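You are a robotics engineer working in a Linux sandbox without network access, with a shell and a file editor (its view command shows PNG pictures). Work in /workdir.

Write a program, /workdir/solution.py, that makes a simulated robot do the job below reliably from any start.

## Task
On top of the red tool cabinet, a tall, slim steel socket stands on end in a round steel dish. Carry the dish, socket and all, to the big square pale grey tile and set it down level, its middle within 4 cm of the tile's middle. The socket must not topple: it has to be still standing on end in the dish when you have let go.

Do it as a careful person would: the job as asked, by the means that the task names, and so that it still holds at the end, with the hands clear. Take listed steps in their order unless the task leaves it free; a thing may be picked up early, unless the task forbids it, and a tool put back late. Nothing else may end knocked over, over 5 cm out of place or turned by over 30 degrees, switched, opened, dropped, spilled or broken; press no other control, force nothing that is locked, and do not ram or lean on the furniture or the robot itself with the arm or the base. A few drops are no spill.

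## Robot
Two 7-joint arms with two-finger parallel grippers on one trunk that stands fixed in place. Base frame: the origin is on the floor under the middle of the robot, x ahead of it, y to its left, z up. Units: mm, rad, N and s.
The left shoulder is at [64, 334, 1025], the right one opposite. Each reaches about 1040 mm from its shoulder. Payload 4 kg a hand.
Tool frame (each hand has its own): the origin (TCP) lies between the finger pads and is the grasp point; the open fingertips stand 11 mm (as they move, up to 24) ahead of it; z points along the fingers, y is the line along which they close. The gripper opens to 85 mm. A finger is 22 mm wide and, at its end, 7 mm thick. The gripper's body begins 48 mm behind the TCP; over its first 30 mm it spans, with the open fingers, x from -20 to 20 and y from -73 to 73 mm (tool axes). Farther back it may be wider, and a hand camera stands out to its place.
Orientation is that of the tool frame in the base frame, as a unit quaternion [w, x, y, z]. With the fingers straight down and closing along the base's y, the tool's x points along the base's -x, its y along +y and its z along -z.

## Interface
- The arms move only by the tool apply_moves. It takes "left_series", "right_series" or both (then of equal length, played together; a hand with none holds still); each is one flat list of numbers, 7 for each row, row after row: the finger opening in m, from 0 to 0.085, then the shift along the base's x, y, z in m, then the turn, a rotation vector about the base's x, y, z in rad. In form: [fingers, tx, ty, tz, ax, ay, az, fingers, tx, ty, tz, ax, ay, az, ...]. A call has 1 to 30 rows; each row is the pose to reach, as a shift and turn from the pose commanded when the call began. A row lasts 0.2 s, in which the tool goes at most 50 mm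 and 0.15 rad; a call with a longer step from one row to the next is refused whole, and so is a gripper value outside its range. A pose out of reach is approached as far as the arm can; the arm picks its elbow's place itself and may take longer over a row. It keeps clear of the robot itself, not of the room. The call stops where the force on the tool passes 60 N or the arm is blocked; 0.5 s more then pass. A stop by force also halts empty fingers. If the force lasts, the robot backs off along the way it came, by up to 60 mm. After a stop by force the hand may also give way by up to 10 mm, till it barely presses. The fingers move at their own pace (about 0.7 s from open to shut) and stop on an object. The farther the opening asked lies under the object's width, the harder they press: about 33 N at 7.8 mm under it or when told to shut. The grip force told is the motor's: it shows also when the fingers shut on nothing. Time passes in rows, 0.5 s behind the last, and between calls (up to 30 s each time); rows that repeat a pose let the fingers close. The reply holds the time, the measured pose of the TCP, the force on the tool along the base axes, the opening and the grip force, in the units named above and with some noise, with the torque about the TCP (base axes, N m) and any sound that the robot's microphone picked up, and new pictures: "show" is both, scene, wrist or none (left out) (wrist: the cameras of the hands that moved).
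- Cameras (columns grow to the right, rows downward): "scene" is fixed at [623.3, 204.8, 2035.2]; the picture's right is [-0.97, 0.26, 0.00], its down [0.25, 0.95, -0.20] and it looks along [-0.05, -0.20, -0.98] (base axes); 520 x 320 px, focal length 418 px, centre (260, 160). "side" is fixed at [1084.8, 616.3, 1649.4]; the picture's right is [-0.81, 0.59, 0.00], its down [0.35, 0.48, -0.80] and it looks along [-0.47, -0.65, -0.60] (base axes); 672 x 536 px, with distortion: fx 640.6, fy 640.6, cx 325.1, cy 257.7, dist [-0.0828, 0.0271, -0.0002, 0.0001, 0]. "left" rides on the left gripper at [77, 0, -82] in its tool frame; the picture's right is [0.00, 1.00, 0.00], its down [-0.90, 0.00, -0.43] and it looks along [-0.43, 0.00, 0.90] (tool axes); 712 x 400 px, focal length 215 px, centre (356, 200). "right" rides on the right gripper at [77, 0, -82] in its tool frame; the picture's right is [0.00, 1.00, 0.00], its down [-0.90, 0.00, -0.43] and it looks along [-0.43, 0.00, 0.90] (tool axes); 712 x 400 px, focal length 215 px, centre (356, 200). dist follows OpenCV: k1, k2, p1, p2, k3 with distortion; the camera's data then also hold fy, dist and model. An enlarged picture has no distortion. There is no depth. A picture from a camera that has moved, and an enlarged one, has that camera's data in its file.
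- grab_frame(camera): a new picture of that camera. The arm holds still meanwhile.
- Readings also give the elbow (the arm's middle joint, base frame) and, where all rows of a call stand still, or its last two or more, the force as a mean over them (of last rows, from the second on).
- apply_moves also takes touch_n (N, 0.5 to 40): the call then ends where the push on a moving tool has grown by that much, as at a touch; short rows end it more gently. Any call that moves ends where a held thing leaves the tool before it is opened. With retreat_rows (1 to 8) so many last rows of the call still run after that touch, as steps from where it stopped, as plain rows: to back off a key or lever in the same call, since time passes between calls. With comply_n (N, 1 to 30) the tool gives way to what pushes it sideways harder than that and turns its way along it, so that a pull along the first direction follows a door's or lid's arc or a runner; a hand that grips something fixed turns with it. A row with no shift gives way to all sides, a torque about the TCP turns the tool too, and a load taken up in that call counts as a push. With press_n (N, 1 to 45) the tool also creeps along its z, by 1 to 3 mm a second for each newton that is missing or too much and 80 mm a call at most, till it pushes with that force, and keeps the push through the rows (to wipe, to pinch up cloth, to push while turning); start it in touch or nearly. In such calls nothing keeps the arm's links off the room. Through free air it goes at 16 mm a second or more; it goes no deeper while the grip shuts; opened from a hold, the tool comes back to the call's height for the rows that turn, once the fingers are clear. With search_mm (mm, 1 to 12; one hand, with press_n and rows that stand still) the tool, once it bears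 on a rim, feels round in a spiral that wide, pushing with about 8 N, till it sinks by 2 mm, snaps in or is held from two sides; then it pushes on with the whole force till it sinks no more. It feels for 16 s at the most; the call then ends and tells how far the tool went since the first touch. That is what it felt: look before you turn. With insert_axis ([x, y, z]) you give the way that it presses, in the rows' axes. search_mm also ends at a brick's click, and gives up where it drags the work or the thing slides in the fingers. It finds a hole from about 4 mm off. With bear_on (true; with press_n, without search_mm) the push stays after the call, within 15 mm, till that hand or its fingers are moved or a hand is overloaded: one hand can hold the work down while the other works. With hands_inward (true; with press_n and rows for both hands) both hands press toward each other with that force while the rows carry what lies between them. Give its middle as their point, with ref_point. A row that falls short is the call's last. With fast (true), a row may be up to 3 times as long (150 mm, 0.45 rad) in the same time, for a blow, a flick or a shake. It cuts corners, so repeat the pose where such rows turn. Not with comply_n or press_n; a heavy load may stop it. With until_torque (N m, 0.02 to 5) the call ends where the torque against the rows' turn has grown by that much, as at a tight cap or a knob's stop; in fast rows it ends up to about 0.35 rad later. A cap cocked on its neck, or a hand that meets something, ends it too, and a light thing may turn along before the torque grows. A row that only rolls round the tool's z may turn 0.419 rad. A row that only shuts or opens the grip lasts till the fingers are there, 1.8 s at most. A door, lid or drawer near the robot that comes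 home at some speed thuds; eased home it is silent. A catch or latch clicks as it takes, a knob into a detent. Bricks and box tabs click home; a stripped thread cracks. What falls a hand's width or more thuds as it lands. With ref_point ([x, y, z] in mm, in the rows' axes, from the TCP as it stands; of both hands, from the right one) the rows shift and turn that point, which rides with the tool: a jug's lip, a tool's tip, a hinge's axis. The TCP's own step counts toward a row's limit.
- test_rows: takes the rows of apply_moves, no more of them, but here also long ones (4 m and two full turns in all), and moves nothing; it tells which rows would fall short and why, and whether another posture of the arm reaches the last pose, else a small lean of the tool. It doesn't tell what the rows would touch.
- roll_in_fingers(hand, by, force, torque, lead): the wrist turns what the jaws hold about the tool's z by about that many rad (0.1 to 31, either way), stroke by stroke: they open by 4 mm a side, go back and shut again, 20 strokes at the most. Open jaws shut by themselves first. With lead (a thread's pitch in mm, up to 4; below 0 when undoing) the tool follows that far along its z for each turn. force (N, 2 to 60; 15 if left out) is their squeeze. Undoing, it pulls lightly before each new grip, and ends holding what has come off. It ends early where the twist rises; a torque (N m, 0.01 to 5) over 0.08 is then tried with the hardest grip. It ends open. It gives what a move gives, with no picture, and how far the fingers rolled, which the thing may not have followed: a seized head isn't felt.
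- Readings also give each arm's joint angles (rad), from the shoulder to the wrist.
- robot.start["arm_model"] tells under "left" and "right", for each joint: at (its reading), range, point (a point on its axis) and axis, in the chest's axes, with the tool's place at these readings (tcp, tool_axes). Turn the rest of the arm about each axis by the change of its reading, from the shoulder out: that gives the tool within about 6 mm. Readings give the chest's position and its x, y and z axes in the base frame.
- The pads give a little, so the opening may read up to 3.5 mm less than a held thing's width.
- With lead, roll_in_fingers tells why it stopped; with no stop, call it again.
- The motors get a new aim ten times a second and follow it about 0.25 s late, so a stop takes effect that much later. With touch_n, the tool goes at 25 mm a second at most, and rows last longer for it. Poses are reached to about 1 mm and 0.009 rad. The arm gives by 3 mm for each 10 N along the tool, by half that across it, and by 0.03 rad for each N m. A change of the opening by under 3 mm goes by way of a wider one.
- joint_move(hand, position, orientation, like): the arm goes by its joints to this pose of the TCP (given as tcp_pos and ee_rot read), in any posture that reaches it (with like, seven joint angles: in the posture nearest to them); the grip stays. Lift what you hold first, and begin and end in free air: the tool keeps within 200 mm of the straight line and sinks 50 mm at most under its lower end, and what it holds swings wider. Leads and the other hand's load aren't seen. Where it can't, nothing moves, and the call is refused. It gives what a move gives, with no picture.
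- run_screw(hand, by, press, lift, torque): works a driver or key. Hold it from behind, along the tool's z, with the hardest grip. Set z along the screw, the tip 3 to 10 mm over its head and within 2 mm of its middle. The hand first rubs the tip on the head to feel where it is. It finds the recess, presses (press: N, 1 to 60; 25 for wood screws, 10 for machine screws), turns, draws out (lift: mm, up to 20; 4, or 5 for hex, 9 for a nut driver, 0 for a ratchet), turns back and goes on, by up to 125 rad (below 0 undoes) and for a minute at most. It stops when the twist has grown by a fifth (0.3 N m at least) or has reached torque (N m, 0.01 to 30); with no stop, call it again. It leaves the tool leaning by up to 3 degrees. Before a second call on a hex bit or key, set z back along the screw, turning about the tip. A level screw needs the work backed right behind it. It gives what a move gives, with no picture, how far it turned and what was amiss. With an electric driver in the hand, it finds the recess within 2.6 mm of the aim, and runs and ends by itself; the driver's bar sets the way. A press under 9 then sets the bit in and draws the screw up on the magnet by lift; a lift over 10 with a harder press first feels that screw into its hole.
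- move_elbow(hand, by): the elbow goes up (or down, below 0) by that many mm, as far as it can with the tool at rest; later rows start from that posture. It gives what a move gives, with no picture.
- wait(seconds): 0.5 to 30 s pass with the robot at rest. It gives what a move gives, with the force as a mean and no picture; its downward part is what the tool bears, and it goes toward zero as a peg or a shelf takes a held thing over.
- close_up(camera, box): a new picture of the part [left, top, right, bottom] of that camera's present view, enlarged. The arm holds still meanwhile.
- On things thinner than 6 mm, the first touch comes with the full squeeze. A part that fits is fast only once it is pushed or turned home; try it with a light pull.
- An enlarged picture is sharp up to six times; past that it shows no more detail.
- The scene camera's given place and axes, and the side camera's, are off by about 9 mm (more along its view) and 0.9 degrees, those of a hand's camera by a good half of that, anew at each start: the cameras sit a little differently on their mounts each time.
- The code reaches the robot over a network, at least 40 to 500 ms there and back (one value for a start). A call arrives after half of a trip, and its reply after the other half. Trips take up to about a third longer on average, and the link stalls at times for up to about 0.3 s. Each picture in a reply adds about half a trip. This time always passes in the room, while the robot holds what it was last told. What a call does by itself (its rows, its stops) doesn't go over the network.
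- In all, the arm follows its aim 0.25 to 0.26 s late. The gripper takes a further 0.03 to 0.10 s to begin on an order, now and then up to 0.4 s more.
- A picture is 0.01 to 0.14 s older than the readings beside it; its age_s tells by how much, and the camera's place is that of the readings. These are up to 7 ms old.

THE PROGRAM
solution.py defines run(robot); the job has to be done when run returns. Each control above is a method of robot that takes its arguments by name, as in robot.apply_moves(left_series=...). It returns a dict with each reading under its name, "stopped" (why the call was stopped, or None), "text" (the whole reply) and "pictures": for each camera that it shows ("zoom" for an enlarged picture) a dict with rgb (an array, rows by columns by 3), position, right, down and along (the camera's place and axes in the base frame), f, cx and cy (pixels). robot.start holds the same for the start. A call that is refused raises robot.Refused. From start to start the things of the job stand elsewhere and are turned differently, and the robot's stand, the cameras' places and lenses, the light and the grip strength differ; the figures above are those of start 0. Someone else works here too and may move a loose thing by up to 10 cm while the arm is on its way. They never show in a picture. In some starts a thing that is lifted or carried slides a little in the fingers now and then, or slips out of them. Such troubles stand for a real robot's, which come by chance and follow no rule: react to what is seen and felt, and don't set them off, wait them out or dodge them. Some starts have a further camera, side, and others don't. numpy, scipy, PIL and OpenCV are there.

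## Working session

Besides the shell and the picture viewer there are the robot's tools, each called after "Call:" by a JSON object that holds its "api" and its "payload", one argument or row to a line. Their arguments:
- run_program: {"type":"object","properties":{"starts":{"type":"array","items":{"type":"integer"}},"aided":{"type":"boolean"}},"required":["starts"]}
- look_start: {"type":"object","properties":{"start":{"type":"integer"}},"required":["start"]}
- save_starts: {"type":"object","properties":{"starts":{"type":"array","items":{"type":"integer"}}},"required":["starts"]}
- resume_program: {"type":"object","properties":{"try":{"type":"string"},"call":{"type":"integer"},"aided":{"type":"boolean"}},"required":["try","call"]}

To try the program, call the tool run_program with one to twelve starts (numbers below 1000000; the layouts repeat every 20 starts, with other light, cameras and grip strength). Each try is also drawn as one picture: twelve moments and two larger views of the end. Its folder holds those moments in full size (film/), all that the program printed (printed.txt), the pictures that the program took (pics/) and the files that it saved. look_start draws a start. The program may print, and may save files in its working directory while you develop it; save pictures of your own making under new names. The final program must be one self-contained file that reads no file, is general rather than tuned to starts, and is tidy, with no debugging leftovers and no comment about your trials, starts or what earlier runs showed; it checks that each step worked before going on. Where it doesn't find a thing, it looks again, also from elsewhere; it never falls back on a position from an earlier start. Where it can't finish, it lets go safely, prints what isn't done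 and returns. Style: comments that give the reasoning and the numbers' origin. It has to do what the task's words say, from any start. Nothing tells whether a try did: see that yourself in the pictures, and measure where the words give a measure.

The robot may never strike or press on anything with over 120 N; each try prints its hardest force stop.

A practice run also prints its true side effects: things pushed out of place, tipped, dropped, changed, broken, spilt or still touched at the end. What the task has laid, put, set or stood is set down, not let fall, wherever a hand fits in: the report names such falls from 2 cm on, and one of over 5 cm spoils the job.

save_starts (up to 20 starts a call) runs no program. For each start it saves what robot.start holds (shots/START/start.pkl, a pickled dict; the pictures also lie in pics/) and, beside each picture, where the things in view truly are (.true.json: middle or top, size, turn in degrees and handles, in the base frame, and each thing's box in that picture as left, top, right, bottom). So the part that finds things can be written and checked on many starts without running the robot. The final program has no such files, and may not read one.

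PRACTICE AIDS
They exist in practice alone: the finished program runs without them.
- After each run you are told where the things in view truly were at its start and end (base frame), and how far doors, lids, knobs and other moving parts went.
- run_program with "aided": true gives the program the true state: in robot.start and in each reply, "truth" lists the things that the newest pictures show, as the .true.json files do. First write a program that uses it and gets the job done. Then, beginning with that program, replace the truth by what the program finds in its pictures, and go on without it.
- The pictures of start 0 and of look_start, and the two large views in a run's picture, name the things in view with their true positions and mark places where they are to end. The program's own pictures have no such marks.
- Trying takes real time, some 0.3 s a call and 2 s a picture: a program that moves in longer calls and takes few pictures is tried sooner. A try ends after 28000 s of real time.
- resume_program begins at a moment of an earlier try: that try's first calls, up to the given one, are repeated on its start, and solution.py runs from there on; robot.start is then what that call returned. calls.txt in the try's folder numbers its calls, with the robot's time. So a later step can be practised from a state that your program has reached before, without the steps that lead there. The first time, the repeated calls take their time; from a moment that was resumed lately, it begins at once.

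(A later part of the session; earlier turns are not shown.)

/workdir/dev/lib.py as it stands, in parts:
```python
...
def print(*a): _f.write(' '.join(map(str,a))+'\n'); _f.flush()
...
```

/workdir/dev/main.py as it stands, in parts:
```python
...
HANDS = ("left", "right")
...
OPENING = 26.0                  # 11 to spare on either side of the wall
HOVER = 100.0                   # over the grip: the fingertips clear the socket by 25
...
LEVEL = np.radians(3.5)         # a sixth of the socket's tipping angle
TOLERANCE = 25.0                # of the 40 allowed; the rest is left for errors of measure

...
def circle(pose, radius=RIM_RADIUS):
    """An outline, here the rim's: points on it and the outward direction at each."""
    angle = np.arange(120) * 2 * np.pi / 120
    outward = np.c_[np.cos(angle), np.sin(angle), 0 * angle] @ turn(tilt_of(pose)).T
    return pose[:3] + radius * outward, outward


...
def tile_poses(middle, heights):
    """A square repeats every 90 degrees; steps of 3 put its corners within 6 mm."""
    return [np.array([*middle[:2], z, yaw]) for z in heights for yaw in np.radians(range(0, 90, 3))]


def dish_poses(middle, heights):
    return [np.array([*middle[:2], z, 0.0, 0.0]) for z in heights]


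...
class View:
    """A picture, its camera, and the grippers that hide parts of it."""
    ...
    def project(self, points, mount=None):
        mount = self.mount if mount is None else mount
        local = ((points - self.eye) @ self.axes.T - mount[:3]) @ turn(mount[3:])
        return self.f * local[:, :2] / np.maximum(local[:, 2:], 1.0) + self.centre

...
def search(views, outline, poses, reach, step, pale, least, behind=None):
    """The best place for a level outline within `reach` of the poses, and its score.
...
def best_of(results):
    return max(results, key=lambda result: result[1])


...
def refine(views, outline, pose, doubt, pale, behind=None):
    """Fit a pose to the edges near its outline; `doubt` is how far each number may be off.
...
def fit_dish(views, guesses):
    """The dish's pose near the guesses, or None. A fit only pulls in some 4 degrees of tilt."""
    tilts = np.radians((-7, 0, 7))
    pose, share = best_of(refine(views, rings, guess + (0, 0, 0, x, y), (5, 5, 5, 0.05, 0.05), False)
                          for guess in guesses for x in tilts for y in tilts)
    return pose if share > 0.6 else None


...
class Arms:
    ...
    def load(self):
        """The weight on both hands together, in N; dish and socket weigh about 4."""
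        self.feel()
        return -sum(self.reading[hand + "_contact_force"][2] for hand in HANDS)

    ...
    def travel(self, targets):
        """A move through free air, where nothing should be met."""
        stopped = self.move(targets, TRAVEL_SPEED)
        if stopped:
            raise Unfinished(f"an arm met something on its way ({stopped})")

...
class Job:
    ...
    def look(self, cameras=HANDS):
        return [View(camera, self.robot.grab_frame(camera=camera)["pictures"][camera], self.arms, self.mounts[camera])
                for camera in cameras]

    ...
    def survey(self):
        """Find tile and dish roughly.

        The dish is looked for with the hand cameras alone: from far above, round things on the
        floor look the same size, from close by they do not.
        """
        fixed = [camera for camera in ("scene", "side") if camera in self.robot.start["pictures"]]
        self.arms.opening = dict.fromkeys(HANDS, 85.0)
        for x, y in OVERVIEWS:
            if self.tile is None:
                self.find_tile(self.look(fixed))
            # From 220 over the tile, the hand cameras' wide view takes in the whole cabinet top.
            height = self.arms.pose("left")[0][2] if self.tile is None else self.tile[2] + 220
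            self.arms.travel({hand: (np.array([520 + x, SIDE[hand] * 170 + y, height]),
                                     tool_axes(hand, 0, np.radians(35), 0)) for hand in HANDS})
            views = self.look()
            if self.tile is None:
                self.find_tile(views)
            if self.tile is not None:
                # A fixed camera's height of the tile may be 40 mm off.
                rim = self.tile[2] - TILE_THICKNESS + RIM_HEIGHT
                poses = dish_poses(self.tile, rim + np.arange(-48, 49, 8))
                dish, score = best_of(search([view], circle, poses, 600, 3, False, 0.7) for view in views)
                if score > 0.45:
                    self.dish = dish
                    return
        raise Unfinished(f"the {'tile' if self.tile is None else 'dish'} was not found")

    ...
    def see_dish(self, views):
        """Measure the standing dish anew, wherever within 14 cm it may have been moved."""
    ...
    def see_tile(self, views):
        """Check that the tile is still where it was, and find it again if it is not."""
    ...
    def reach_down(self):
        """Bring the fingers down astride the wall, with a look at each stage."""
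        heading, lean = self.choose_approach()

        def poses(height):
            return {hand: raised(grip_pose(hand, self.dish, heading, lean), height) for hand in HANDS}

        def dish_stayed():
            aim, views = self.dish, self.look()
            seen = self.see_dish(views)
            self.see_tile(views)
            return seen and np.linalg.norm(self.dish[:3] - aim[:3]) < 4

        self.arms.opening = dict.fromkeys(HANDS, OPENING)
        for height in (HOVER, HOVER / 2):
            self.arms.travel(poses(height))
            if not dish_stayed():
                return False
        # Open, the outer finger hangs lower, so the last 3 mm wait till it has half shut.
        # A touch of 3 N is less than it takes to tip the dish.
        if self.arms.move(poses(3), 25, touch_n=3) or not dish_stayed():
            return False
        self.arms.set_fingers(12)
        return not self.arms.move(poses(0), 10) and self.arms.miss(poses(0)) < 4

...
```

```bash
cd /workdir && cut -c1-230 runs/012_start22/trace.txt | sed -n '1,62p'
```

```text
#1 t6 carry_out.turn_cameras_forward L z1205 F(0,0,0) w85.2 g0 R z1205 F(0,-1,0) w85.2 g0 | D(536,130,981) t0 S(0,0,30) t0 
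      search square ['scene'] 0.98 (664,-198,960)
      search square ['side'] 0.96 (640,-180,980)
   find_tile->None tile (664,-198,960) ERR(11,-1,-9)
#4 t15 carry_out.survey L z1181 F(-1,1,1) w85.2 g0 R z1180 F(-1,-0,-0) w85.2 g0 | D(536,130,981) t0 S(0,0,30) t0 
      search circle ['left'] 0.81 (553,123,946)
      search circle ['right'] 0.79 (538,120,1026)
   survey->None dish (553.0,123.0,945.5) tilt(0.0,0.0) ERR(17.0,-7.0,-57.0) tile (664,-198,960) ERR(11,-1,-9)
#7 t27 calibrate.view_dish L z1109 F(0,-0,0) w85.2 g0 R z1109 F(-1,-0,0) w85.2 g0 | D(536,130,981) t0 S(0,0,30) t0 
      search circle ['left'] 0.33 (555,119,970)
      search circle ['right'] 0.62 (551,159,940)
#10 t32 calibrate.view_dish L z1075 F(0,0,-0) w85.2 g0 R z1075 F(0,0,0) w85.2 g0 | D(536,130,981) t0 S(0,0,30) t0 
      search circle ['left'] 0.35 (564,108,964)
      search circle ['right'] 0.52 (564,174,934)
#13 t37 calibrate.view_dish L z1086 F(-0,0,1) w85.2 g0 R z1086 F(-0,1,0) w85.2 g0 | D(536,130,981) t0 S(0,0,30) t0 
      search circle ['left'] 0.34 (549,115,974)
      search circle ['right'] 0.50 (557,155,932)
#16 t44 calibrate.view_dish L z1054 F(0,0,0) w85.2 g0 R z1051 F(0,1,-0) w85.2 g0 | D(536,130,981) t0 S(0,0,30) t0 ['left hand out of reach, approached as far as the arm can: row 9 (row 9: joint 4 at its end (1 is at ']
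      search circle ['left'] 0.28 (559,121,974)
      search circle ['right'] 0.41 (583,173,938)
#19 t49 calibrate.survey L z1178 F(0,-0,-0) w85.2 g0 R z1179 F(0,0,1) w85.2 g0 | D(536,130,981) t0 S(0,0,30) t0 
      search circle ['left'] 0.80 (547,132,954)
      search circle ['right'] 0.80 (538,129,1018)
   survey->None dish (538.0,129.0,1017.5) tilt(0.0,0.0) ERR(2.0,-1.0,15.0) tile (664,-198,960) ERR(11,-1,-9)
#22 t59 calibrate.view_dish L z1182 F(0,1,-0) w85.2 g0 R z1181 F(-0,0,1) w85.2 g0 | D(536,130,981) t0 S(0,0,30) t0 
      search circle ['left'] 0.83 (538,133,994)
      search circle ['right'] 0.91 (537,132,1015)
#25 t64 calibrate.view_dish L z1151 F(1,-0,0) w85.2 g0 R z1151 F(0,1,-0) w85.2 g0 | D(536,130,981) t0 S(0,0,30) t0 
      search circle ['left'] 0.87 (540,130,991)
      search circle ['right'] 0.89 (538,122,1014)
#28 t70 calibrate.view_dish L z1147 F(-0,-1,0) w85.2 g0 R z1148 F(0,-0,-1) w85.2 g0 | D(536,130,981) t0 S(0,0,30) t0 
      search circle ['left'] 0.87 (539,127,995)
      search circle ['right'] 0.89 (534,133,1015)
#31 t75 calibrate.view_dish L z1114 F(0,0,1) w85.2 g0 R z1113 F(-0,1,0) w85.2 g0 | D(536,130,981) t0 S(0,0,30) t0 
      search circle ['left'] 0.77 (541,131,996)
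      search circle ['right'] 0.83 (531,124,1016)
      mounts {'left': '(3.6,1.5,-14.5)', 'right': '(0.2,3.8,11.0)'} 0.26
   calibrate->None dish (535.5,130.0,1002.8) tilt(0.0,0.0) ERR(-0.5,-0.0,0.3) tile (664,-198,969) ERR(11,-1,0)
#34 t80 grip.reach_down L z1104 F(1,0,0) w26.2 g0 R z1103 F(-0,1,-1) w26.1 g0 | D(536,130,981) t0 S(0,0,30) t0 
      search circle ['left', 'right'] 0.83 (536,132,1003)
      share 0.86
   see_dish->True dish (535.6,130.3,1002.8) tilt(0.0,0.0) ERR(-0.4,0.3,0.3) tile (664,-198,969) ERR(11,-1,0)
   see_tile->True dish (535.6,130.3,1002.8) tilt(0.0,0.0) ERR(-0.4,0.3,0.3) tile (651,-196,969) ERR(-2,1,0) depth(-101.3,-100.4)
#37 t83 grip.reach_down L z1054 F(0,1,0) w26.2 g0 R z1055 F(0,0,-1) w26.1 g0 | D(536,130,981) t0 S(0,0,30) t0 
      search circle ['left', 'right'] 0.82 (536,130,1003)
      share 0.83
   see_dish->True dish (535.9,130.2,1002.8) tilt(0.0,0.0) ERR(-0.1,0.2,0.3) tile (651,-196,969) ERR(-2,1,0)
   see_tile->True dish (535.9,130.2,1002.8) tilt(0.0,0.0) ERR(-0.1,0.2,0.3) tile (650,-195,969) ERR(-3,2,0) depth(-50.7,-52.1)
#40 t88 grip.reach_down L z1006 F(-0,1,-0) w26.2 g0 R z1006 F(0,-0,-0) w26.1 g0 | D(536,130,981) t0 S(0,0,30) t0 
      search circle ['left', 'right'] 0.76 (536,130,1003)
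      share 0.81
   see_dish->True dish (535.6,130.0,1002.8) tilt(0.0,0.0) ERR(-0.4,0.0,0.3) tile (650,-195,969) ERR(-3,2,0)
      search square ['left', 'right'] 0.95 (650,-195,969)
   see_tile->True dish (535.6,130.0,1002.8) tilt(0.0,0.0) ERR(-0.4,0.0,0.3) tile (651,-197,969) ERR(-2,0,0) depth(-3.7,-3.2)
#43 t92 reach_down.set_fingers L z1006 F(-0,-0,-1) w12.4 g0 R z1006 F(0,0,-0) w11.9 g0 | D(536,130,981) t0 S(0,0,30) t0 
#44 t93 grip.reach_down L z1004 F(-1,0,-1) w12.4 g0 R z1004 F(0,1,1) w11.9 g0 | D(536,130,981) t0 S(0,0,30) t0 
   reach_down->True dish (535.6,130.0,1002.8) tilt(0.0,0.0) ERR(-0.4,0.0,0.3) tile (651,-197,969) ERR(-2,0,0)
#45 t94 pinch.set_fingers L z1004 F(0,-1,-0) w9.1 g0 R z1004 F(-1,1,-0) w8.6 g1 | D(536,130,981) t0 S(0,0,30) t0 
#46 t95 pinch.set_fingers L z1004 F(-0,-1,1) w5.8 g2 R z1004 F(-1,3,2) w6.4 g1 | D(536,130,981) t0 S(0,0,30) t0 
#47 t97 pinch.set_fingers L z1004 F(1,-3,2) w2.8 g18 R z1005 F(0,4,1) w4.8 g20 | D(537,130,981) t0 S(0,0,30) t0 
   pinch->True dish (535.6,130.0,1002.8) tilt(0.0,0.0) ERR(-1.4,0.0,0.3) tile (651,-197,969) ERR(-2,0,0)
#48 t99 carry.move_dish L z1022 F(0,-4,-3) w2.8 g18 R z1024 F(-0,4,-2) w4.6 g19 | D(535,130,1000) t1 S(0,1,30) t1 
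```

```bash
cd /workdir && grep "tile" runs/012_start45/trace.txt | cut -c1-200; grep "tile" runs/012_start47/trace.txt | cut -c1-200 | head -8;  grep "tile\|square" runs/012_start33/trace.txt | cut -c1-200 | head -18
```

```text
   find_tile->None tile (652,-216,960) ERR(14,-6,-9)
   survey->None dish (598.0,174.0,1009.5) tilt(0.0,0.0) ERR(0.0,-6.0,7.0) tile (652,-216,960) ERR(14,-6,-9)
   calibrate->None dish (597.7,179.6,1003.1) tilt(0.0,0.0) ERR(-0.3,-0.4,0.6) tile (652,-216,970) ERR(14,-6,1)
   see_dish->True dish (598.2,179.3,1003.1) tilt(0.0,0.0) ERR(0.2,-0.7,0.6) tile (652,-216,970) ERR(14,-6,1)
   see_tile->True dish (598.2,179.3,1003.1) tilt(0.0,0.0) ERR(0.2,-0.7,0.6) tile (638,-208,970) ERR(-0,2,1) depth(-102.0,-99.8)
   see_dish->True dish (598.4,178.9,1003.1) tilt(0.0,0.0) ERR(0.4,-1.1,0.6) tile (638,-208,970) ERR(-0,2,1)
   see_tile->True dish (598.4,178.9,1003.1) tilt(0.0,0.0) ERR(0.4,-1.1,0.6) tile (637,-206,970) ERR(-1,4,1) depth(-50.1,-50.4)
   see_dish->True dish (599.3,178.0,1003.1) tilt(0.0,0.0) ERR(1.3,-2.0,0.6) tile (637,-206,970) ERR(-1,4,1)
   see_tile->True dish (599.3,178.0,1003.1) tilt(0.0,0.0) ERR(1.3,-2.0,0.6) tile (638,-190,970) ERR(-0,20,1) depth(-4.2,-4.9)
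   reach_down->True dish (599.3,178.0,1003.1) tilt(0.0,0.0) ERR(1.3,-2.0,0.6) tile (638,-190,970) ERR(-0,20,1)
   pinch->True dish (599.3,178.0,1003.1) tilt(0.0,0.0) ERR(-0.7,-1.0,0.6) tile (638,-190,970) ERR(-0,20,1)
   see_tile->True dish (598.1,177.5,1019.7) tilt(-0.4,0.4) ERR(-0.9,0.5,0.2) tile (637,-203,970) ERR(-1,7,1) depth(-2.0,-2.6)
   see_tile->True dish (598.2,177.0,1024.8) tilt(-0.6,0.5) ERR(-0.8,0.0,0.3) tile (638,-204,970) ERR(-0,6,1) depth(-1.7,-2.5)
   see_tile->True dish (603.0,133.3,1025.1) tilt(-0.4,0.6) ERR(-1.0,0.3,-0.4) tile (638,-206,970) ERR(-0,4,1) depth(-1.8,-2.2)
   see_tile->True dish (607.5,88.0,1025.9) tilt(-1.2,0.5) ERR(-1.5,-1.0,1.4) tile (638,-208,970) ERR(0,2,1) depth(-2.0,-0.2)
   see_tile->True dish (611.7,43.8,1023.3) tilt(-0.5,0.7) ERR(-1.3,-0.2,-0.2) tile (637,-210,970) ERR(-1,-0,1) depth(-1.7,-2.4)
   see_tile->True dish (616.3,-1.6,1025.2) tilt(-0.8,0.6) ERR(-0.7,0.4,-0.3) tile (637,-211,970) ERR(-1,-1,1) depth(-1.5,-2.2)
   see_tile->True dish (621.1,-45.9,1026.2) tilt(-1.4,0.5) ERR(-0.9,-0.9,0.7) tile (637,-211,970) ERR(-1,-1,1) depth(-1.3,-0.5)
   see_tile->False dish (625.3,-90.9,1024.8) tilt(-1.3,0.6) ERR(-0.7,-0.9,1.3) tile (637,-211,970) ERR(-1,-1,1) depth(-1.8,-0.7)
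   see_tile->True dish (630.3,-135.3,1025.0) tilt(-1.3,0.6) ERR(-0.7,-0.3,1.5) tile (636,-209,970) ERR(-2,1,1) depth(-1.5,-0.6)
   see_tile->True dish (634.3,-180.3,1025.7) tilt(-1.3,0.9) ERR(-0.7,-0.3,1.2) tile (638,-211,970) ERR(-0,-1,1) depth(-1.4,-0.3)
   see_tile->True dish (637.6,-210.3,1024.9) tilt(-1.4,0.8) ERR(-0.4,-0.3,1.4) tile (637,-211,970) ERR(-1,-1,1) depth(-1.6,-0.4)
   see_dish->True dish (637.9,-210.7,1012.1) tilt(0.0,0.0) ERR(-0.1,-0.7,0.6) tile (637,-211,970) ERR(-1,-1,1)
   see_tile->True dish (637.9,-210.7,1012.1) tilt(0.0,0.0) ERR(-0.1,-0.7,0.6) tile (637,-210,970) ERR(-1,-0,1) depth(-141.7,-165.6)
   inspect->None dish (637.9,-210.7,1012.1) tilt(0.0,0.0) ERR(-0.1,-0.7,0.6) tile (637,-210,970) ERR(-1,-0,1)
   find_tile->None tile (748,-114,960) ERR(28,18,-9)
   survey->None dish (703.0,177.0,1001.5) tilt(0.0,0.0) ERR(4.0,-3.0,-1.0) tile (748,-114,960) ERR(28,18,-9)
   calibrate->None dish (699.2,179.9,1002.7) tilt(0.0,0.0) ERR(0.2,-0.1,0.2) tile (748,-114,969) ERR(28,18,0)
   see_dish->True dish (699.4,180.0,1002.7) tilt(0.0,0.0) ERR(0.4,-0.0,0.2) tile (748,-114,969) ERR(28,18,0)
   see_tile->True dish (699.4,180.0,1002.7) tilt(0.0,0.0) ERR(0.4,-0.0,0.2) tile (720,-132,969) ERR(-0,0,0) depth(-101.7,-101.1)
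   see_dish->True dish (699.3,180.3,1002.7) tilt(0.0,0.0) ERR(0.3,0.3,0.2) tile (720,-132,969) ERR(-0,0,0)
   see_tile->True dish (699.3,180.3,1002.7) tilt(0.0,0.0) ERR(0.3,0.3,0.2) tile (720,-132,969) ERR(-0,0,0) depth(-50.4,-51.5)
   see_dish->True dish (699.3,179.5,1002.7) tilt(0.0,0.0) ERR(0.3,-0.5,0.2) tile (720,-132,969) ERR(-0,0,0)
      search square ['scene'] 0.97 (664,-84,940)
      search square ['side'] 0.97 (676,-90,960)
   find_tile->None tile (664,-84,940) ERR(-24,15,-29)
   survey->None dish (637.0,216.0,989.5) tilt(0.0,0.0) ERR(7.0,-1.0,-13.0) tile (664,-84,940) ERR(-24,15,-29)
   calibrate->None dish (629.4,216.6,1002.7) tilt(0.0,0.0) ERR(-0.6,-0.4,0.2) tile (664,-84,969) ERR(-24,15,0)
   see_dish->True dish (629.9,217.1,1002.7) tilt(0.0,0.0) ERR(-0.1,0.1,0.2) tile (664,-84,969) ERR(-24,15,0)
      search square ['left', 'right'] 0.92 (688,-96,969)
   see_tile->True dish (629.9,217.1,1002.7) tilt(0.0,0.0) ERR(-0.1,0.1,0.2) tile (686,-99,969) ERR(-2,0,0) depth(-100.4,-101.1)
   see_dish->True dish (629.7,216.7,1002.7) tilt(0.0,0.0) ERR(-0.3,-0.3,0.2) tile (686,-99,969) ERR(-2,0,0)
   see_tile->True dish (629.7,216.7,1002.7) tilt(0.0,0.0) ERR(-0.3,-0.3,0.2) tile (686,-99,969) ERR(-2,-0,0) depth(-52.3,-51.0)
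   see_dish->True dish (629.3,216.7,1002.7) tilt(0.0,0.0) ERR(-0.7,-0.3,0.2) tile (686,-99,969) ERR(-2,-0,0)
   see_tile->True dish (629.3,216.7,1002.7) tilt(0.0,0.0) ERR(-0.7,-0.3,0.2) tile (687,-99,969) ERR(-1,-0,0) depth(-2.7,-3.8)
   reach_down->True dish (629.3,216.7,1002.7) tilt(0.0,0.0) ERR(-0.7,-0.3,0.2) tile (687,-99,969) ERR(-1,-0,0)
   pinch->True dish (629.3,216.7,1002.7) tilt(0.0,0.0) ERR(-0.7,0.7,0.2) tile (687,-99,969) ERR(-1,-0,0)
      search square ['left', 'right'] 0.94 (687,-99,969)
   see_tile->False dish (630.8,216.1,1020.8) tilt(-1.1,0.9) ERR(-0.2,0.1,0.3) tile (687,-99,969) ERR(-1,-0,0) depth(-2.8,-0.9)
      search square ['left', 'right'] 0.94 (687,-99,969)
   see_tile->False dish (630.5,215.9,1024.8) tilt(-0.8,1.0) ERR(0.5,-0.1,0.3) tile (687,-99,969) ERR(-1,-0,0) depth(-1.8,-0.6)
```

```bash
cd /workdir && for d in runs/011_start* runs/012_start*; do echo -n "$d "; sed -n '1,/survey->/p' $d/trace.txt | grep "search" | sed 's/ *search //' | tr '\n' ' '; grep -m1 mounts $d/trace.txt; done; cat dev/data.py; ls dev
```

```text
runs/011_start30 square ['scene'] 0.98 (694,-150,960) square ['side'] 0.98 (712,-138,960) circle ['left'] 0.82 (685,183,1002) circle ['right'] 0.74 (685,174,1002)       mounts {'left': '(4.4,2.8,0.8)', 'right': '(-4.0,-1.4,-1.2)'} 0.31
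runs/011_start31 square ['scene'] 0.97 (730,-216,980) square ['side'] 0.97 (736,-210,960) circle ['left'] 0.77 (643,177,946) circle ['right'] 0.79 (631,171,1002)       mounts {'left': '(2.4,-1.4,0.1)', 'right': '(-2.6,1.3,-0.0)'} 0.19
runs/012_start22 square ['scene'] 0.98 (664,-198,960) square ['side'] 0.96 (640,-180,980) circle ['left'] 0.81 (553,123,946) circle ['right'] 0.79 (538,120,1026)       mounts {'left': '(3.6,1.5,-14.5)', 'right': '(0.2,3.8,11.0)'} 0.26
runs/012_start23 square ['scene'] 0.97 (682,-90,960) square ['side'] 0.96 (706,-90,980) circle ['left'] 0.84 (649,180,1026) circle ['right'] 0.83 (652,162,1002)       mounts {'left': '(1.1,0.8,16.9)', 'right': '(-5.7,1.8,-9.1)'} 0.26
runs/012_start27 square ['scene'] 0.97 (742,-120,980) square ['side'] 0.96 (724,-114,980) circle ['left'] 0.82 (706,177,990) circle ['right'] 0.85 (697,171,1014)       mounts {'left': '(3.3,-1.8,-4.6)', 'right': '(2.1,-1.4,2.4)'} 0.29
runs/012_start33 square ['scene'] 0.97 (664,-84,940) square ['side'] 0.97 (676,-90,960) circle ['left'] 0.78 (637,216,990) circle ['right'] 0.75 (625,204,1006)       mounts {'left': '(0.0,-1.3,-3.9)', 'right': '(-2.5,0.3,0.9)'} 0.28
runs/012_start39 square ['scene'] 0.96 (652,-198,960) square ['side'] 0.94 (664,-174,980) circle ['left'] 0.84 (682,129,1002) circle ['right'] 0.88 (676,135,1010)       mounts {'left': '(2.6,-2.2,1.0)', 'right': '(5.3,-2.4,0.1)'} 0.17
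runs/012_start40 square ['scene'] 0.95 (754,-90,960) square ['side'] 0.95 (742,-66,960) circle ['left'] 0.90 (700,225,1010) circle ['right'] 0.76 (703,228,994)       mounts {'left': '(0.2,-3.8,5.4)', 'right': '(-3.4,-6.4,-2.3)'} 0.19
runs/012_start41 square ['scene'] 0.95 (712,-168,980) square ['side'] 0.97 (700,-174,960) circle ['left'] 0.88 (589,138,1002) circle ['right'] 0.80 (586,123,1002)       mounts {'left': '(6.3,0.9,-3.6)', 'right': '(-2.4,-4.0,-4.6)'} 0.21
runs/012_start43 square ['scene'] 0.97 (688,-96,960) square ['side'] 0.96 (700,-96,980) circle ['left'] 0.89 (652,183,1002) circle ['right'] 0.75 (655,168,1018)       mounts {'left': '(1.2,-1.1,-7.6)', 'right': '(-5.5,3.9,4.5)'} 0.18
runs/012_start44 square ['scene'] 0.96 (730,30,960) square ['side'] 0.94 (724,24,960) circle ['left'] 0.84 (634,282,986) circle ['right'] 0.89 (634,264,1002)       mounts {'left': '(2.3,-2.9,-11.5)', 'right': '(-2.1,-1.9,0.3)'} 0.30
runs/012_start45 square ['scene'] 0.98 (652,-216,960) square ['side'] 0.98 (628,-222,960) circle ['left'] 0.79 (601,186,986) circle ['right'] 0.79 (598,174,1010)       mounts {'left': '(-0.6,-1.4,2.1)', 'right': '(-2.6,1.3,-2.2)'} 0.29
runs/012_start46 square ['scene'] 0.96 (736,-174,960) square ['side'] 0.97 (742,-174,960) circle ['left'] 0.91 (727,174,1002) circle ['right'] 0.80 (733,171,1002)       mounts {'left': '(-1.7,-6.4,-5.7)', 'right': '(-1.1,-0.3,-8.4)'} 0.24
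runs/012_start47 square ['scene'] 0.98 (748,-114,960) square ['side'] 0.97 (718,-138,980) circle ['left'] 0.83 (703,177,1002) circle ['right'] 0.82 (700,180,994)       mounts {'left': '(-1.6,-0.4,3.8)', 'right': '(0.2,0.4,-5.0)'} 0.19
import sys,pickle,json,time,glob,numpy as np
sys.path.insert(0,'/workdir/dev')
np.set_printoptions(precision=1,suppress=True,linewidth=220)
def load(run,s):
    L=pickle.load(open(f'/workdir/runs/{run}_start{s}/log.pkl','rb'))
    tags=[l.split()[0] for l in open(f'/workdir/runs/{run}_start{s}/trace.txt') if not l.startswith('plan')]
    T={}; out=[]
    for t,r in zip(tags,L):
        T=dict(T); T.update({x['name'].split()[-1]:x for x in r.get('truth',[])})
        if r.get('pictures'): out.append((t,r,T))
    return out
S010=[30,31,32,33,34,35,36,37,38,39,40,42]
def tdish(T): return np.r_[T['dish']['centre'][:2],T['dish']['centre'][2]+21.,0,0]
def ttile(T): return np.r_[T['tile']['centre'][:2],969.,np.radians(T['tile']['yaw'])]
aided.py
aided2.py
aided3.py
data.py
exp1.py
exp2.py
hook.py
lib.py
lib2.py
main.py
mont.py
sum2.py
sum3.py
sumaid.py
t1.py
t10.py
t11.py
t2.py
t3.py
t4.py
t5.py
t6.py
t7.py
t8.py
t9.py
v.py
```

```bash
cd /workdir && cat > dev/data2.py <<'E'
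import sys,pickle,glob,numpy as np,cv2,time
sys.path.insert(0,'/workdir/dev')
import main as M
np.set_printoptions(precision=1,suppress=True,linewidth=220)
class A(M.Arms):
    def __init__(s,r): s.reading=r
def looks(d):
    """groups of consecutive grab_frames: dict(views, truth, n, reading, mounts)"""
    L=pickle.load(open(d+'/log.pkl','rb')); T={}; out=[]; last=None; cur=None; n=0; mounts={}
    for name,kw,r in L:
        if name=='mounts': mounts=kw; continue
        n+=1
        T=dict(T); T.update({x['name'].split()[-1]:x for x in r.get('truth',[])})
        if name=='grab_frame':
            c=kw['camera']; p=dict(r['pictures'][c]); p['rgb']=cv2.imdecode(p['rgb'],1)
            if cur is None: cur=dict(pics={},n=n,reading=last,mounts=mounts); out.append(cur)
            cur['pics'][c]=p; cur['T']=T
        else: last=r; cur=None
    return out,mounts
def views(g,mounts=None):
    m=g['mounts'] if mounts is None else mounts
    return [M.View(c,p,A(g['reading']),m.get(c,np.zeros(6))) for c,p in g['pics'].items()]
def tdish(T): return np.r_[T['dish']['centre'][:2],T['dish']['centre'][2]+21.5,0,0]
def ttile(T): return np.r_[T['tile']['centre'][:2],969.,np.radians(T['tile']['yaw'])]
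def runs(*nos): return [d for n in nos for d in sorted(glob.glob(f'/workdir/runs/{n}_start*'))]
E
cat > dev/t12.py <<'E'
from data2 import *
for d in runs('011','012'):
    G,_=looks(d); g=G[1]; t=tdish(g['T']); tt=ttile(g['T']); line=d[-7:]
    V=views(g)
    for v in V:
        p,s=M.search([v],M.circle,M.dish_poses(tt,1002+np.arange(-80,49,8)),600,3,False,.7)
        alt=p.copy(); alt[:3]=v.eye+(p[:3]-v.eye)*M.FLOOR_RADIUS/M.RIM_RADIUS+M.UP*M.FLOOR_DEPTH
        a,b=[M.refine([v],M.rings,q,(10,10,10,0,0),False) for q in (p,alt)]
        t0=time.time()
        q,s2=M.search([v],M.square,M.tile_poses(tt+(20,20,0,0),969+np.arange(-50,51,10)),100,5,True,.5)
        line+=f' | {s:.2f} {(p-t)[:3]} {a[1]:.2f} {(a[0]-t)[2]:.0f} / {b[1]:.2f} {(b[0]-t)[2]:.0f}  tile {s2:.2f} {(q-tt)[:3]}'
    print(line)
E
cd dev && python t12.py
```

```text
start30 | 0.89 [ 0.   2.  -0.5] 0.93 0 / 0.53 71  tile 0.87 [-5. 10. 10.] | 0.73 [ 3.  -7.  -0.5] 0.74 1 / 0.47 72  tile 0.98 [ 5. -5.  0.]
start31 | 0.78 [ 11.    3.  -56.5] 0.96 1 / 0.97 1  tile 0.88 [ 0. -5.  0.] | 0.79 [ 2.  -3.  -0.5] 0.86 -0 / 0.48 71  tile 0.96 [ 0. -5.  0.]
start22 | 0.82 [ 18.   -6.  -64.5] 0.84 -12 / 0.45 29  tile 0.92 [  5.   0. -10.] | 0.81 [ 3.  -9.  23.5] 0.83 14 / 0.55 84  tile 0.97 [ 0.  5. 10.]
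start23 | 0.86 [ 3.   0.  15.5] 0.96 19 / 0.53 87  tile 0.97 [-5.  5. 20.] | 0.84 [ 0.  -9.  -8.5] 0.81 -8 / 0.53 64  tile 0.96 [  5.  -5. -10.]
start27 | 0.89 [-3.   0.  -0.5] 0.89 -2 / 0.54 71  tile 0.93 [0. 5. 0.] | 0.84 [ 0.  -6.   7.5] 0.78 5 / 0.48 79  tile 0.92 [5. 0. 0.]
start33 | 0.81 [ 4.  -1.  -8.5] 0.94 -2 / 0.52 66  tile 0.95 [0. 5. 0.] | 0.75 [ -5.  -10.   -0.5] 0.77 -1 / 0.68 67  tile 0.94 [-10.  -5.   0.]
start39 | 0.80 [ 5.  -3.  -8.5] 0.96 2 / 0.53 73  tile 0.88 [-5.  0.  0.] | 0.88 [-4.   3.   7.5] 0.87 5 / 0.48 75  tile 0.96 [ 0. 10.  0.]
start40 | 0.94 [-9.  -4.   7.5] 0.91 4 / 0.55 74  tile 0.97 [-10.   0.  10.] | 0.78 [-6.  -4.  -8.5] 0.78 -4 / 0.64 67  tile 0.94 [-5. -5.  0.]
start41 | 0.91 [ 1.   6.  -0.5] 0.95 -1 / 0.55 69  tile 0.95 [ 0. 10.  0.] | 0.80 [-5.  -6.  -0.5] 0.79 -5 / 0.51 67  tile 0.89 [-5.  0.  0.]
start43 | 0.87 [ 6.   0.  -8.5] 0.92 -5 / 0.53 66  tile 0.94 [  5.   0. -10.] | 0.74 [ 3.  -3.   7.5] 0.80 8 / 0.57 78  tile 0.96 [ 0. -5. 10.]
start44 | 0.85 [  1.    6.  -16.5] 0.90 -10 / 0.58 63  tile 0.96 [  0.   5. -10.] | 0.88 [  4.  -15.   -0.5] 0.72 -4 / 0.75 68  tile 0.97 [  0. -10.   0.]
start45 | 0.84 [ 1.  -3.  -0.5] 0.91 5 / 0.51 75  tile 0.97 [-5. -5.  0.] | 0.78 [ 1.  -6.   7.5] 0.79 2 / 0.61 73  tile 0.98 [0. 0. 0.]
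start46 | 0.94 [-8.  -5.  -0.5] 0.82 -4 / 0.55 67  tile 0.96 [-5.  0.  0.] | 0.78 [  1.  -11.   -0.5] 0.78 -6 / 0.45 66  tile 0.95 [  0.   0. -10.]
start47 | 0.84 [ 0.   0.  -0.5] 0.84 5 / 0.55 74  tile 0.93 [ 0.  5. 10.] | 0.85 [ 0.   0.  -8.5] 0.82 -6 / 0.48 66  tile 0.97 [  5.   0. -10.]
```

```bash
cd /workdir && cat > dev/t13.py <<'E'
from data2 import *
rng=np.random.default_rng(0)
def fd(views,guesses):
    tilts=np.radians((-7,0,7))
    return M.best_of(M.refine(views,M.rings,g+(0,0,0,x,y),(5,5,5,.05,.05),False) for g in guesses for x in tilts for y in tilts)
for d in runs('012'):
    G,_=looks(d); line=d[-7:]; good=[];bad=[]
    G=[g for g in G if g['mounts']]
    for g in G[:3]+G[3::3]:
        t=tdish(g['T']); V=views(g)
        p,s=fd(V,[t]); good.append(s)
        a=rng.uniform(0,6.28); r=rng.uniform(15,70)
        p,s=fd(V,[t+(r*np.cos(a),r*np.sin(a),0,0,0)]); e=np.linalg.norm((p-t)[:3])
        if e>4: bad.append(f'{s:.2f}@{e:.0f}')
    print(line,' '.join(f'{s:.2f}' for s in good),'|',' '.join(bad))
E
cd dev && time python t13.py
```

```text
start22 0.87 0.83 0.82 0.76 0.81 0.83 0.78 | 0.57@10 0.23@83 0.29@51 0.27@60
start23 0.82 0.82 0.75 0.74 0.81 0.79 0.85 | 0.26@24 0.23@37 0.32@9 0.23@44 0.30@22 0.19@62
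start27 0.83 0.82 0.71 0.77 0.82 0.79 | 0.37@38 0.33@37 0.27@53 0.38@28 0.21@58 0.23@21
start33 0.85 0.83 0.70 0.78 0.84 0.85 0.81 0.81 | 0.46@16 0.41@20 0.42@65 0.24@53 0.20@66 0.50@11 0.43@13
start39 0.85 0.79 0.81 0.77 0.81 0.80 0.86 | 0.35@52 0.38@12 0.14@53 0.22@65 0.21@60 0.62@12
start40 0.81 0.80 0.73 0.73 0.78 0.78 | 0.30@64 0.39@63 0.32@38 0.22@69 0.16@41 0.21@40
start41 0.77 0.81 0.77 0.69 0.74 0.79 0.81 | 0.48@60 0.36@53 0.26@53 0.25@50 0.12@64 0.15@57 0.27@60
start43 0.85 0.81 0.67 0.69 0.70 0.71 0.85 | 0.26@61 0.16@51 0.38@21 0.22@68 0.21@59 0.35@65 0.31@55
start44 0.83 0.82 0.68 0.76 0.76 0.75 0.78 0.76 | 0.21@40 0.34@9 0.46@10 0.28@34 0.23@38 0.38@18
start45 0.86 0.79 0.65 0.68 0.69 0.69 0.69 | 0.33@35 0.38@7 0.30@49 0.21@44 0.21@46 0.17@45 0.15@32
start46 0.83 0.83 0.74 0.81 0.77 0.80 0.83 | 0.44@22 0.45@66 0.14@57 0.31@64 0.17@36 0.34@47
start47 0.84 0.80 0.75 0.81 0.82 0.80 0.78 | 0.33@49 0.49@10 0.30@33 0.27@64 0.37@27 0.29@76
real	1m23.059s
user	1m22.793s
sys	0m0.207s
```

```bash
cd /workdir && python - <<'E'
p='dev/main.py'; s=open(p).read()
old='''                dish, score = best_of(search([view], circle, poses, 600, 3, False, 0.7) for view in views)
                if score > 0.45:
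                    self.dish = dish
                    return
'''
new='''                # The floor crease alone passes for a rim 6 cm lower, so both rings have to fit.
                dish, share = best_of(refine([view], rings, search([view], circle, poses, 600, 3, False, 0.7)[0],
                                             (10, 10, 10, 0, 0), False) for view in views)
                if share > 0.7:
                    self.dish = dish
                    return
'''
assert old in s; s=s.replace(old,new)
old='''    return pose if share > 0.6 else None
'''
new='''    return pose if share > 0.55 else None       # one ring on an edge gives 0.5 at the most
'''
assert old in s; s=s.replace(old,new)
old='''            aim, views = self.dish, self.look()
            seen = self.see_dish(views)
            self.see_tile(views)
            return seen and np.linalg.norm(self.dish[:3] - aim[:3]) < 4

        self.arms.opening = dict.fromkeys(HANDS, OPENING)
        for height in (HOVER, HOVER / 2):
            self.arms.travel(poses(height))
            if not dish_stayed():
                return False
'''
new='''            aim = self.dish
            return self.see_dish(views) and np.linalg.norm(self.dish[:3] - aim[:3]) < 4

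        self.arms.opening = dict.fromkeys(HANDS, OPENING)
        for height in (HOVER, HOVER / 2):
            self.arms.travel(poses(height))
            views = self.look()
            if not dish_stayed(views):
                return False
            self.see_tile(views)
'''
assert old in s; s=s.replace(old,new)
s=s.replace('def dish_stayed():','def dish_stayed(views):').replace('or not dish_stayed():','or not dish_stayed(self.look()):')
open(p,'w').write(s)
E
cat > dev/t14.py <<'E'
from data2 import *
# false positives of the survey rule when the dish is masked out, and true shares
for d in runs('011','012'):
    G,_=looks(d); g=G[1]; t=tdish(g['T']); tt=ttile(g['T']); line=d[-7:]
    for v in views(g):
        px=v.project(M.circle(t,95)[0]); m=np.zeros(v.rgb.shape[:2],np.uint8); cv2.fillPoly(m,[cv2.convexHull(np.r_[px,v.project(M.circle(t-(0,0,42,0,0),80)[0])].astype(np.int32))],1)
        v.rgb=cv2.inpaint(v.rgb.astype(np.uint8),m,5,cv2.INPAINT_TELEA).astype(np.float32)
        p,s=M.search([v],M.circle,M.dish_poses(tt,1002+np.arange(-48,49,8)),600,3,False,.7)
        a=M.refine([v],M.rings,p,(10,10,10,0,0),False)
        line+=f' | {s:.2f} {a[1]:.2f} {a[0][:3]}'
    print(line)
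E
cd dev && python t14.py
```

```text
start30 | 0.44 0.29 [ 579.7  317.3 1074. ] | 0.51 0.42 [ 656.3  190.6 1072. ]
start31 | 0.45 0.22 [ 538.2  152.7 1046.5] | 0.48 0.21 [542.7 333.1 954.4]
start22 | 0.57 0.36 [ 471.2  173.1 1003.8] | 0.53 0.23 [ 668.1  294.5 1000.7]
start23 | 0.42 0.24 [ 594.4  335.6 1037.1] | 0.50 0.31 [586.  192.2 973.9]
start27 | 0.43 0.17 [ 587.3  187.3 1055.8] | 0.54 0.29 [ 589.7  100.2 1059.1]
start33 | 0.41 0.31 [845.6 226.8 978. ] | 0.47 0.24 [688.8 326.6 977.4]
start39 | 0.46 0.34 [ 555.6  286.1 1046.1] | 0.50 0.24 [546.  296.5 974. ]
start40 | 0.44 0.23 [ 585.1  355.4 1057.5] | 0.40 0.24 [ 588.2  139.9 1042.7]
start41 | 0.45 0.30 [ 572.5  286.2 1071.7] | 0.42 0.35 [ 535.6  180.2 1025.6]
start43 | 0.42 0.18 [ 572.7  198.3 1014. ] | 0.44 0.20 [ 594.7 -320.9  995.3]
start44 | 0.45 0.29 [ 743.2  226.8 1053.3] | 0.51 0.42 [ 546.1  216.9 1029. ]
start45 | 0.41 0.25 [ 785.4  194.3 1025.9] | 0.42 0.23 [ 821.1 -294.8  999.7]
start46 | 0.45 0.23 [ 588.3  317.7 1054.6] | 0.45 0.24 [698.4 315.5 997. ]
start47 | 0.43 0.33 [ 571.7  319.2 1065.9] | 0.53 0.25 [ 667.   185.9 1071.4]
```

```bash
cd /workdir && python - <<'E'
p='dev/main.py'; s=open(p).read()
s=s.replace('''    return pose if share > 0.55 else None       # one ring on an edge gives 0.5 at the most
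''','''    return pose if share > GOOD_FIT else None
''')
s=s.replace('''                if share > 0.7:
                    self.dish = dish''','''                if share > GOOD_FIT:
                    self.dish = dish''')
s=s.replace('''TOLERANCE = 25.0 ''','''GOOD_FIT = 0.55                 # share of the dish's two rings on an edge; one alone gives 0.5
TOLERANCE = 25.0 ''')
open(p,'w').write(s)
E
cat dev/main.py dev/hook.py > solution.py; python -c "import ast;ast.parse(open('/workdir/solution.py').read())"
```

```text
(no output)
```

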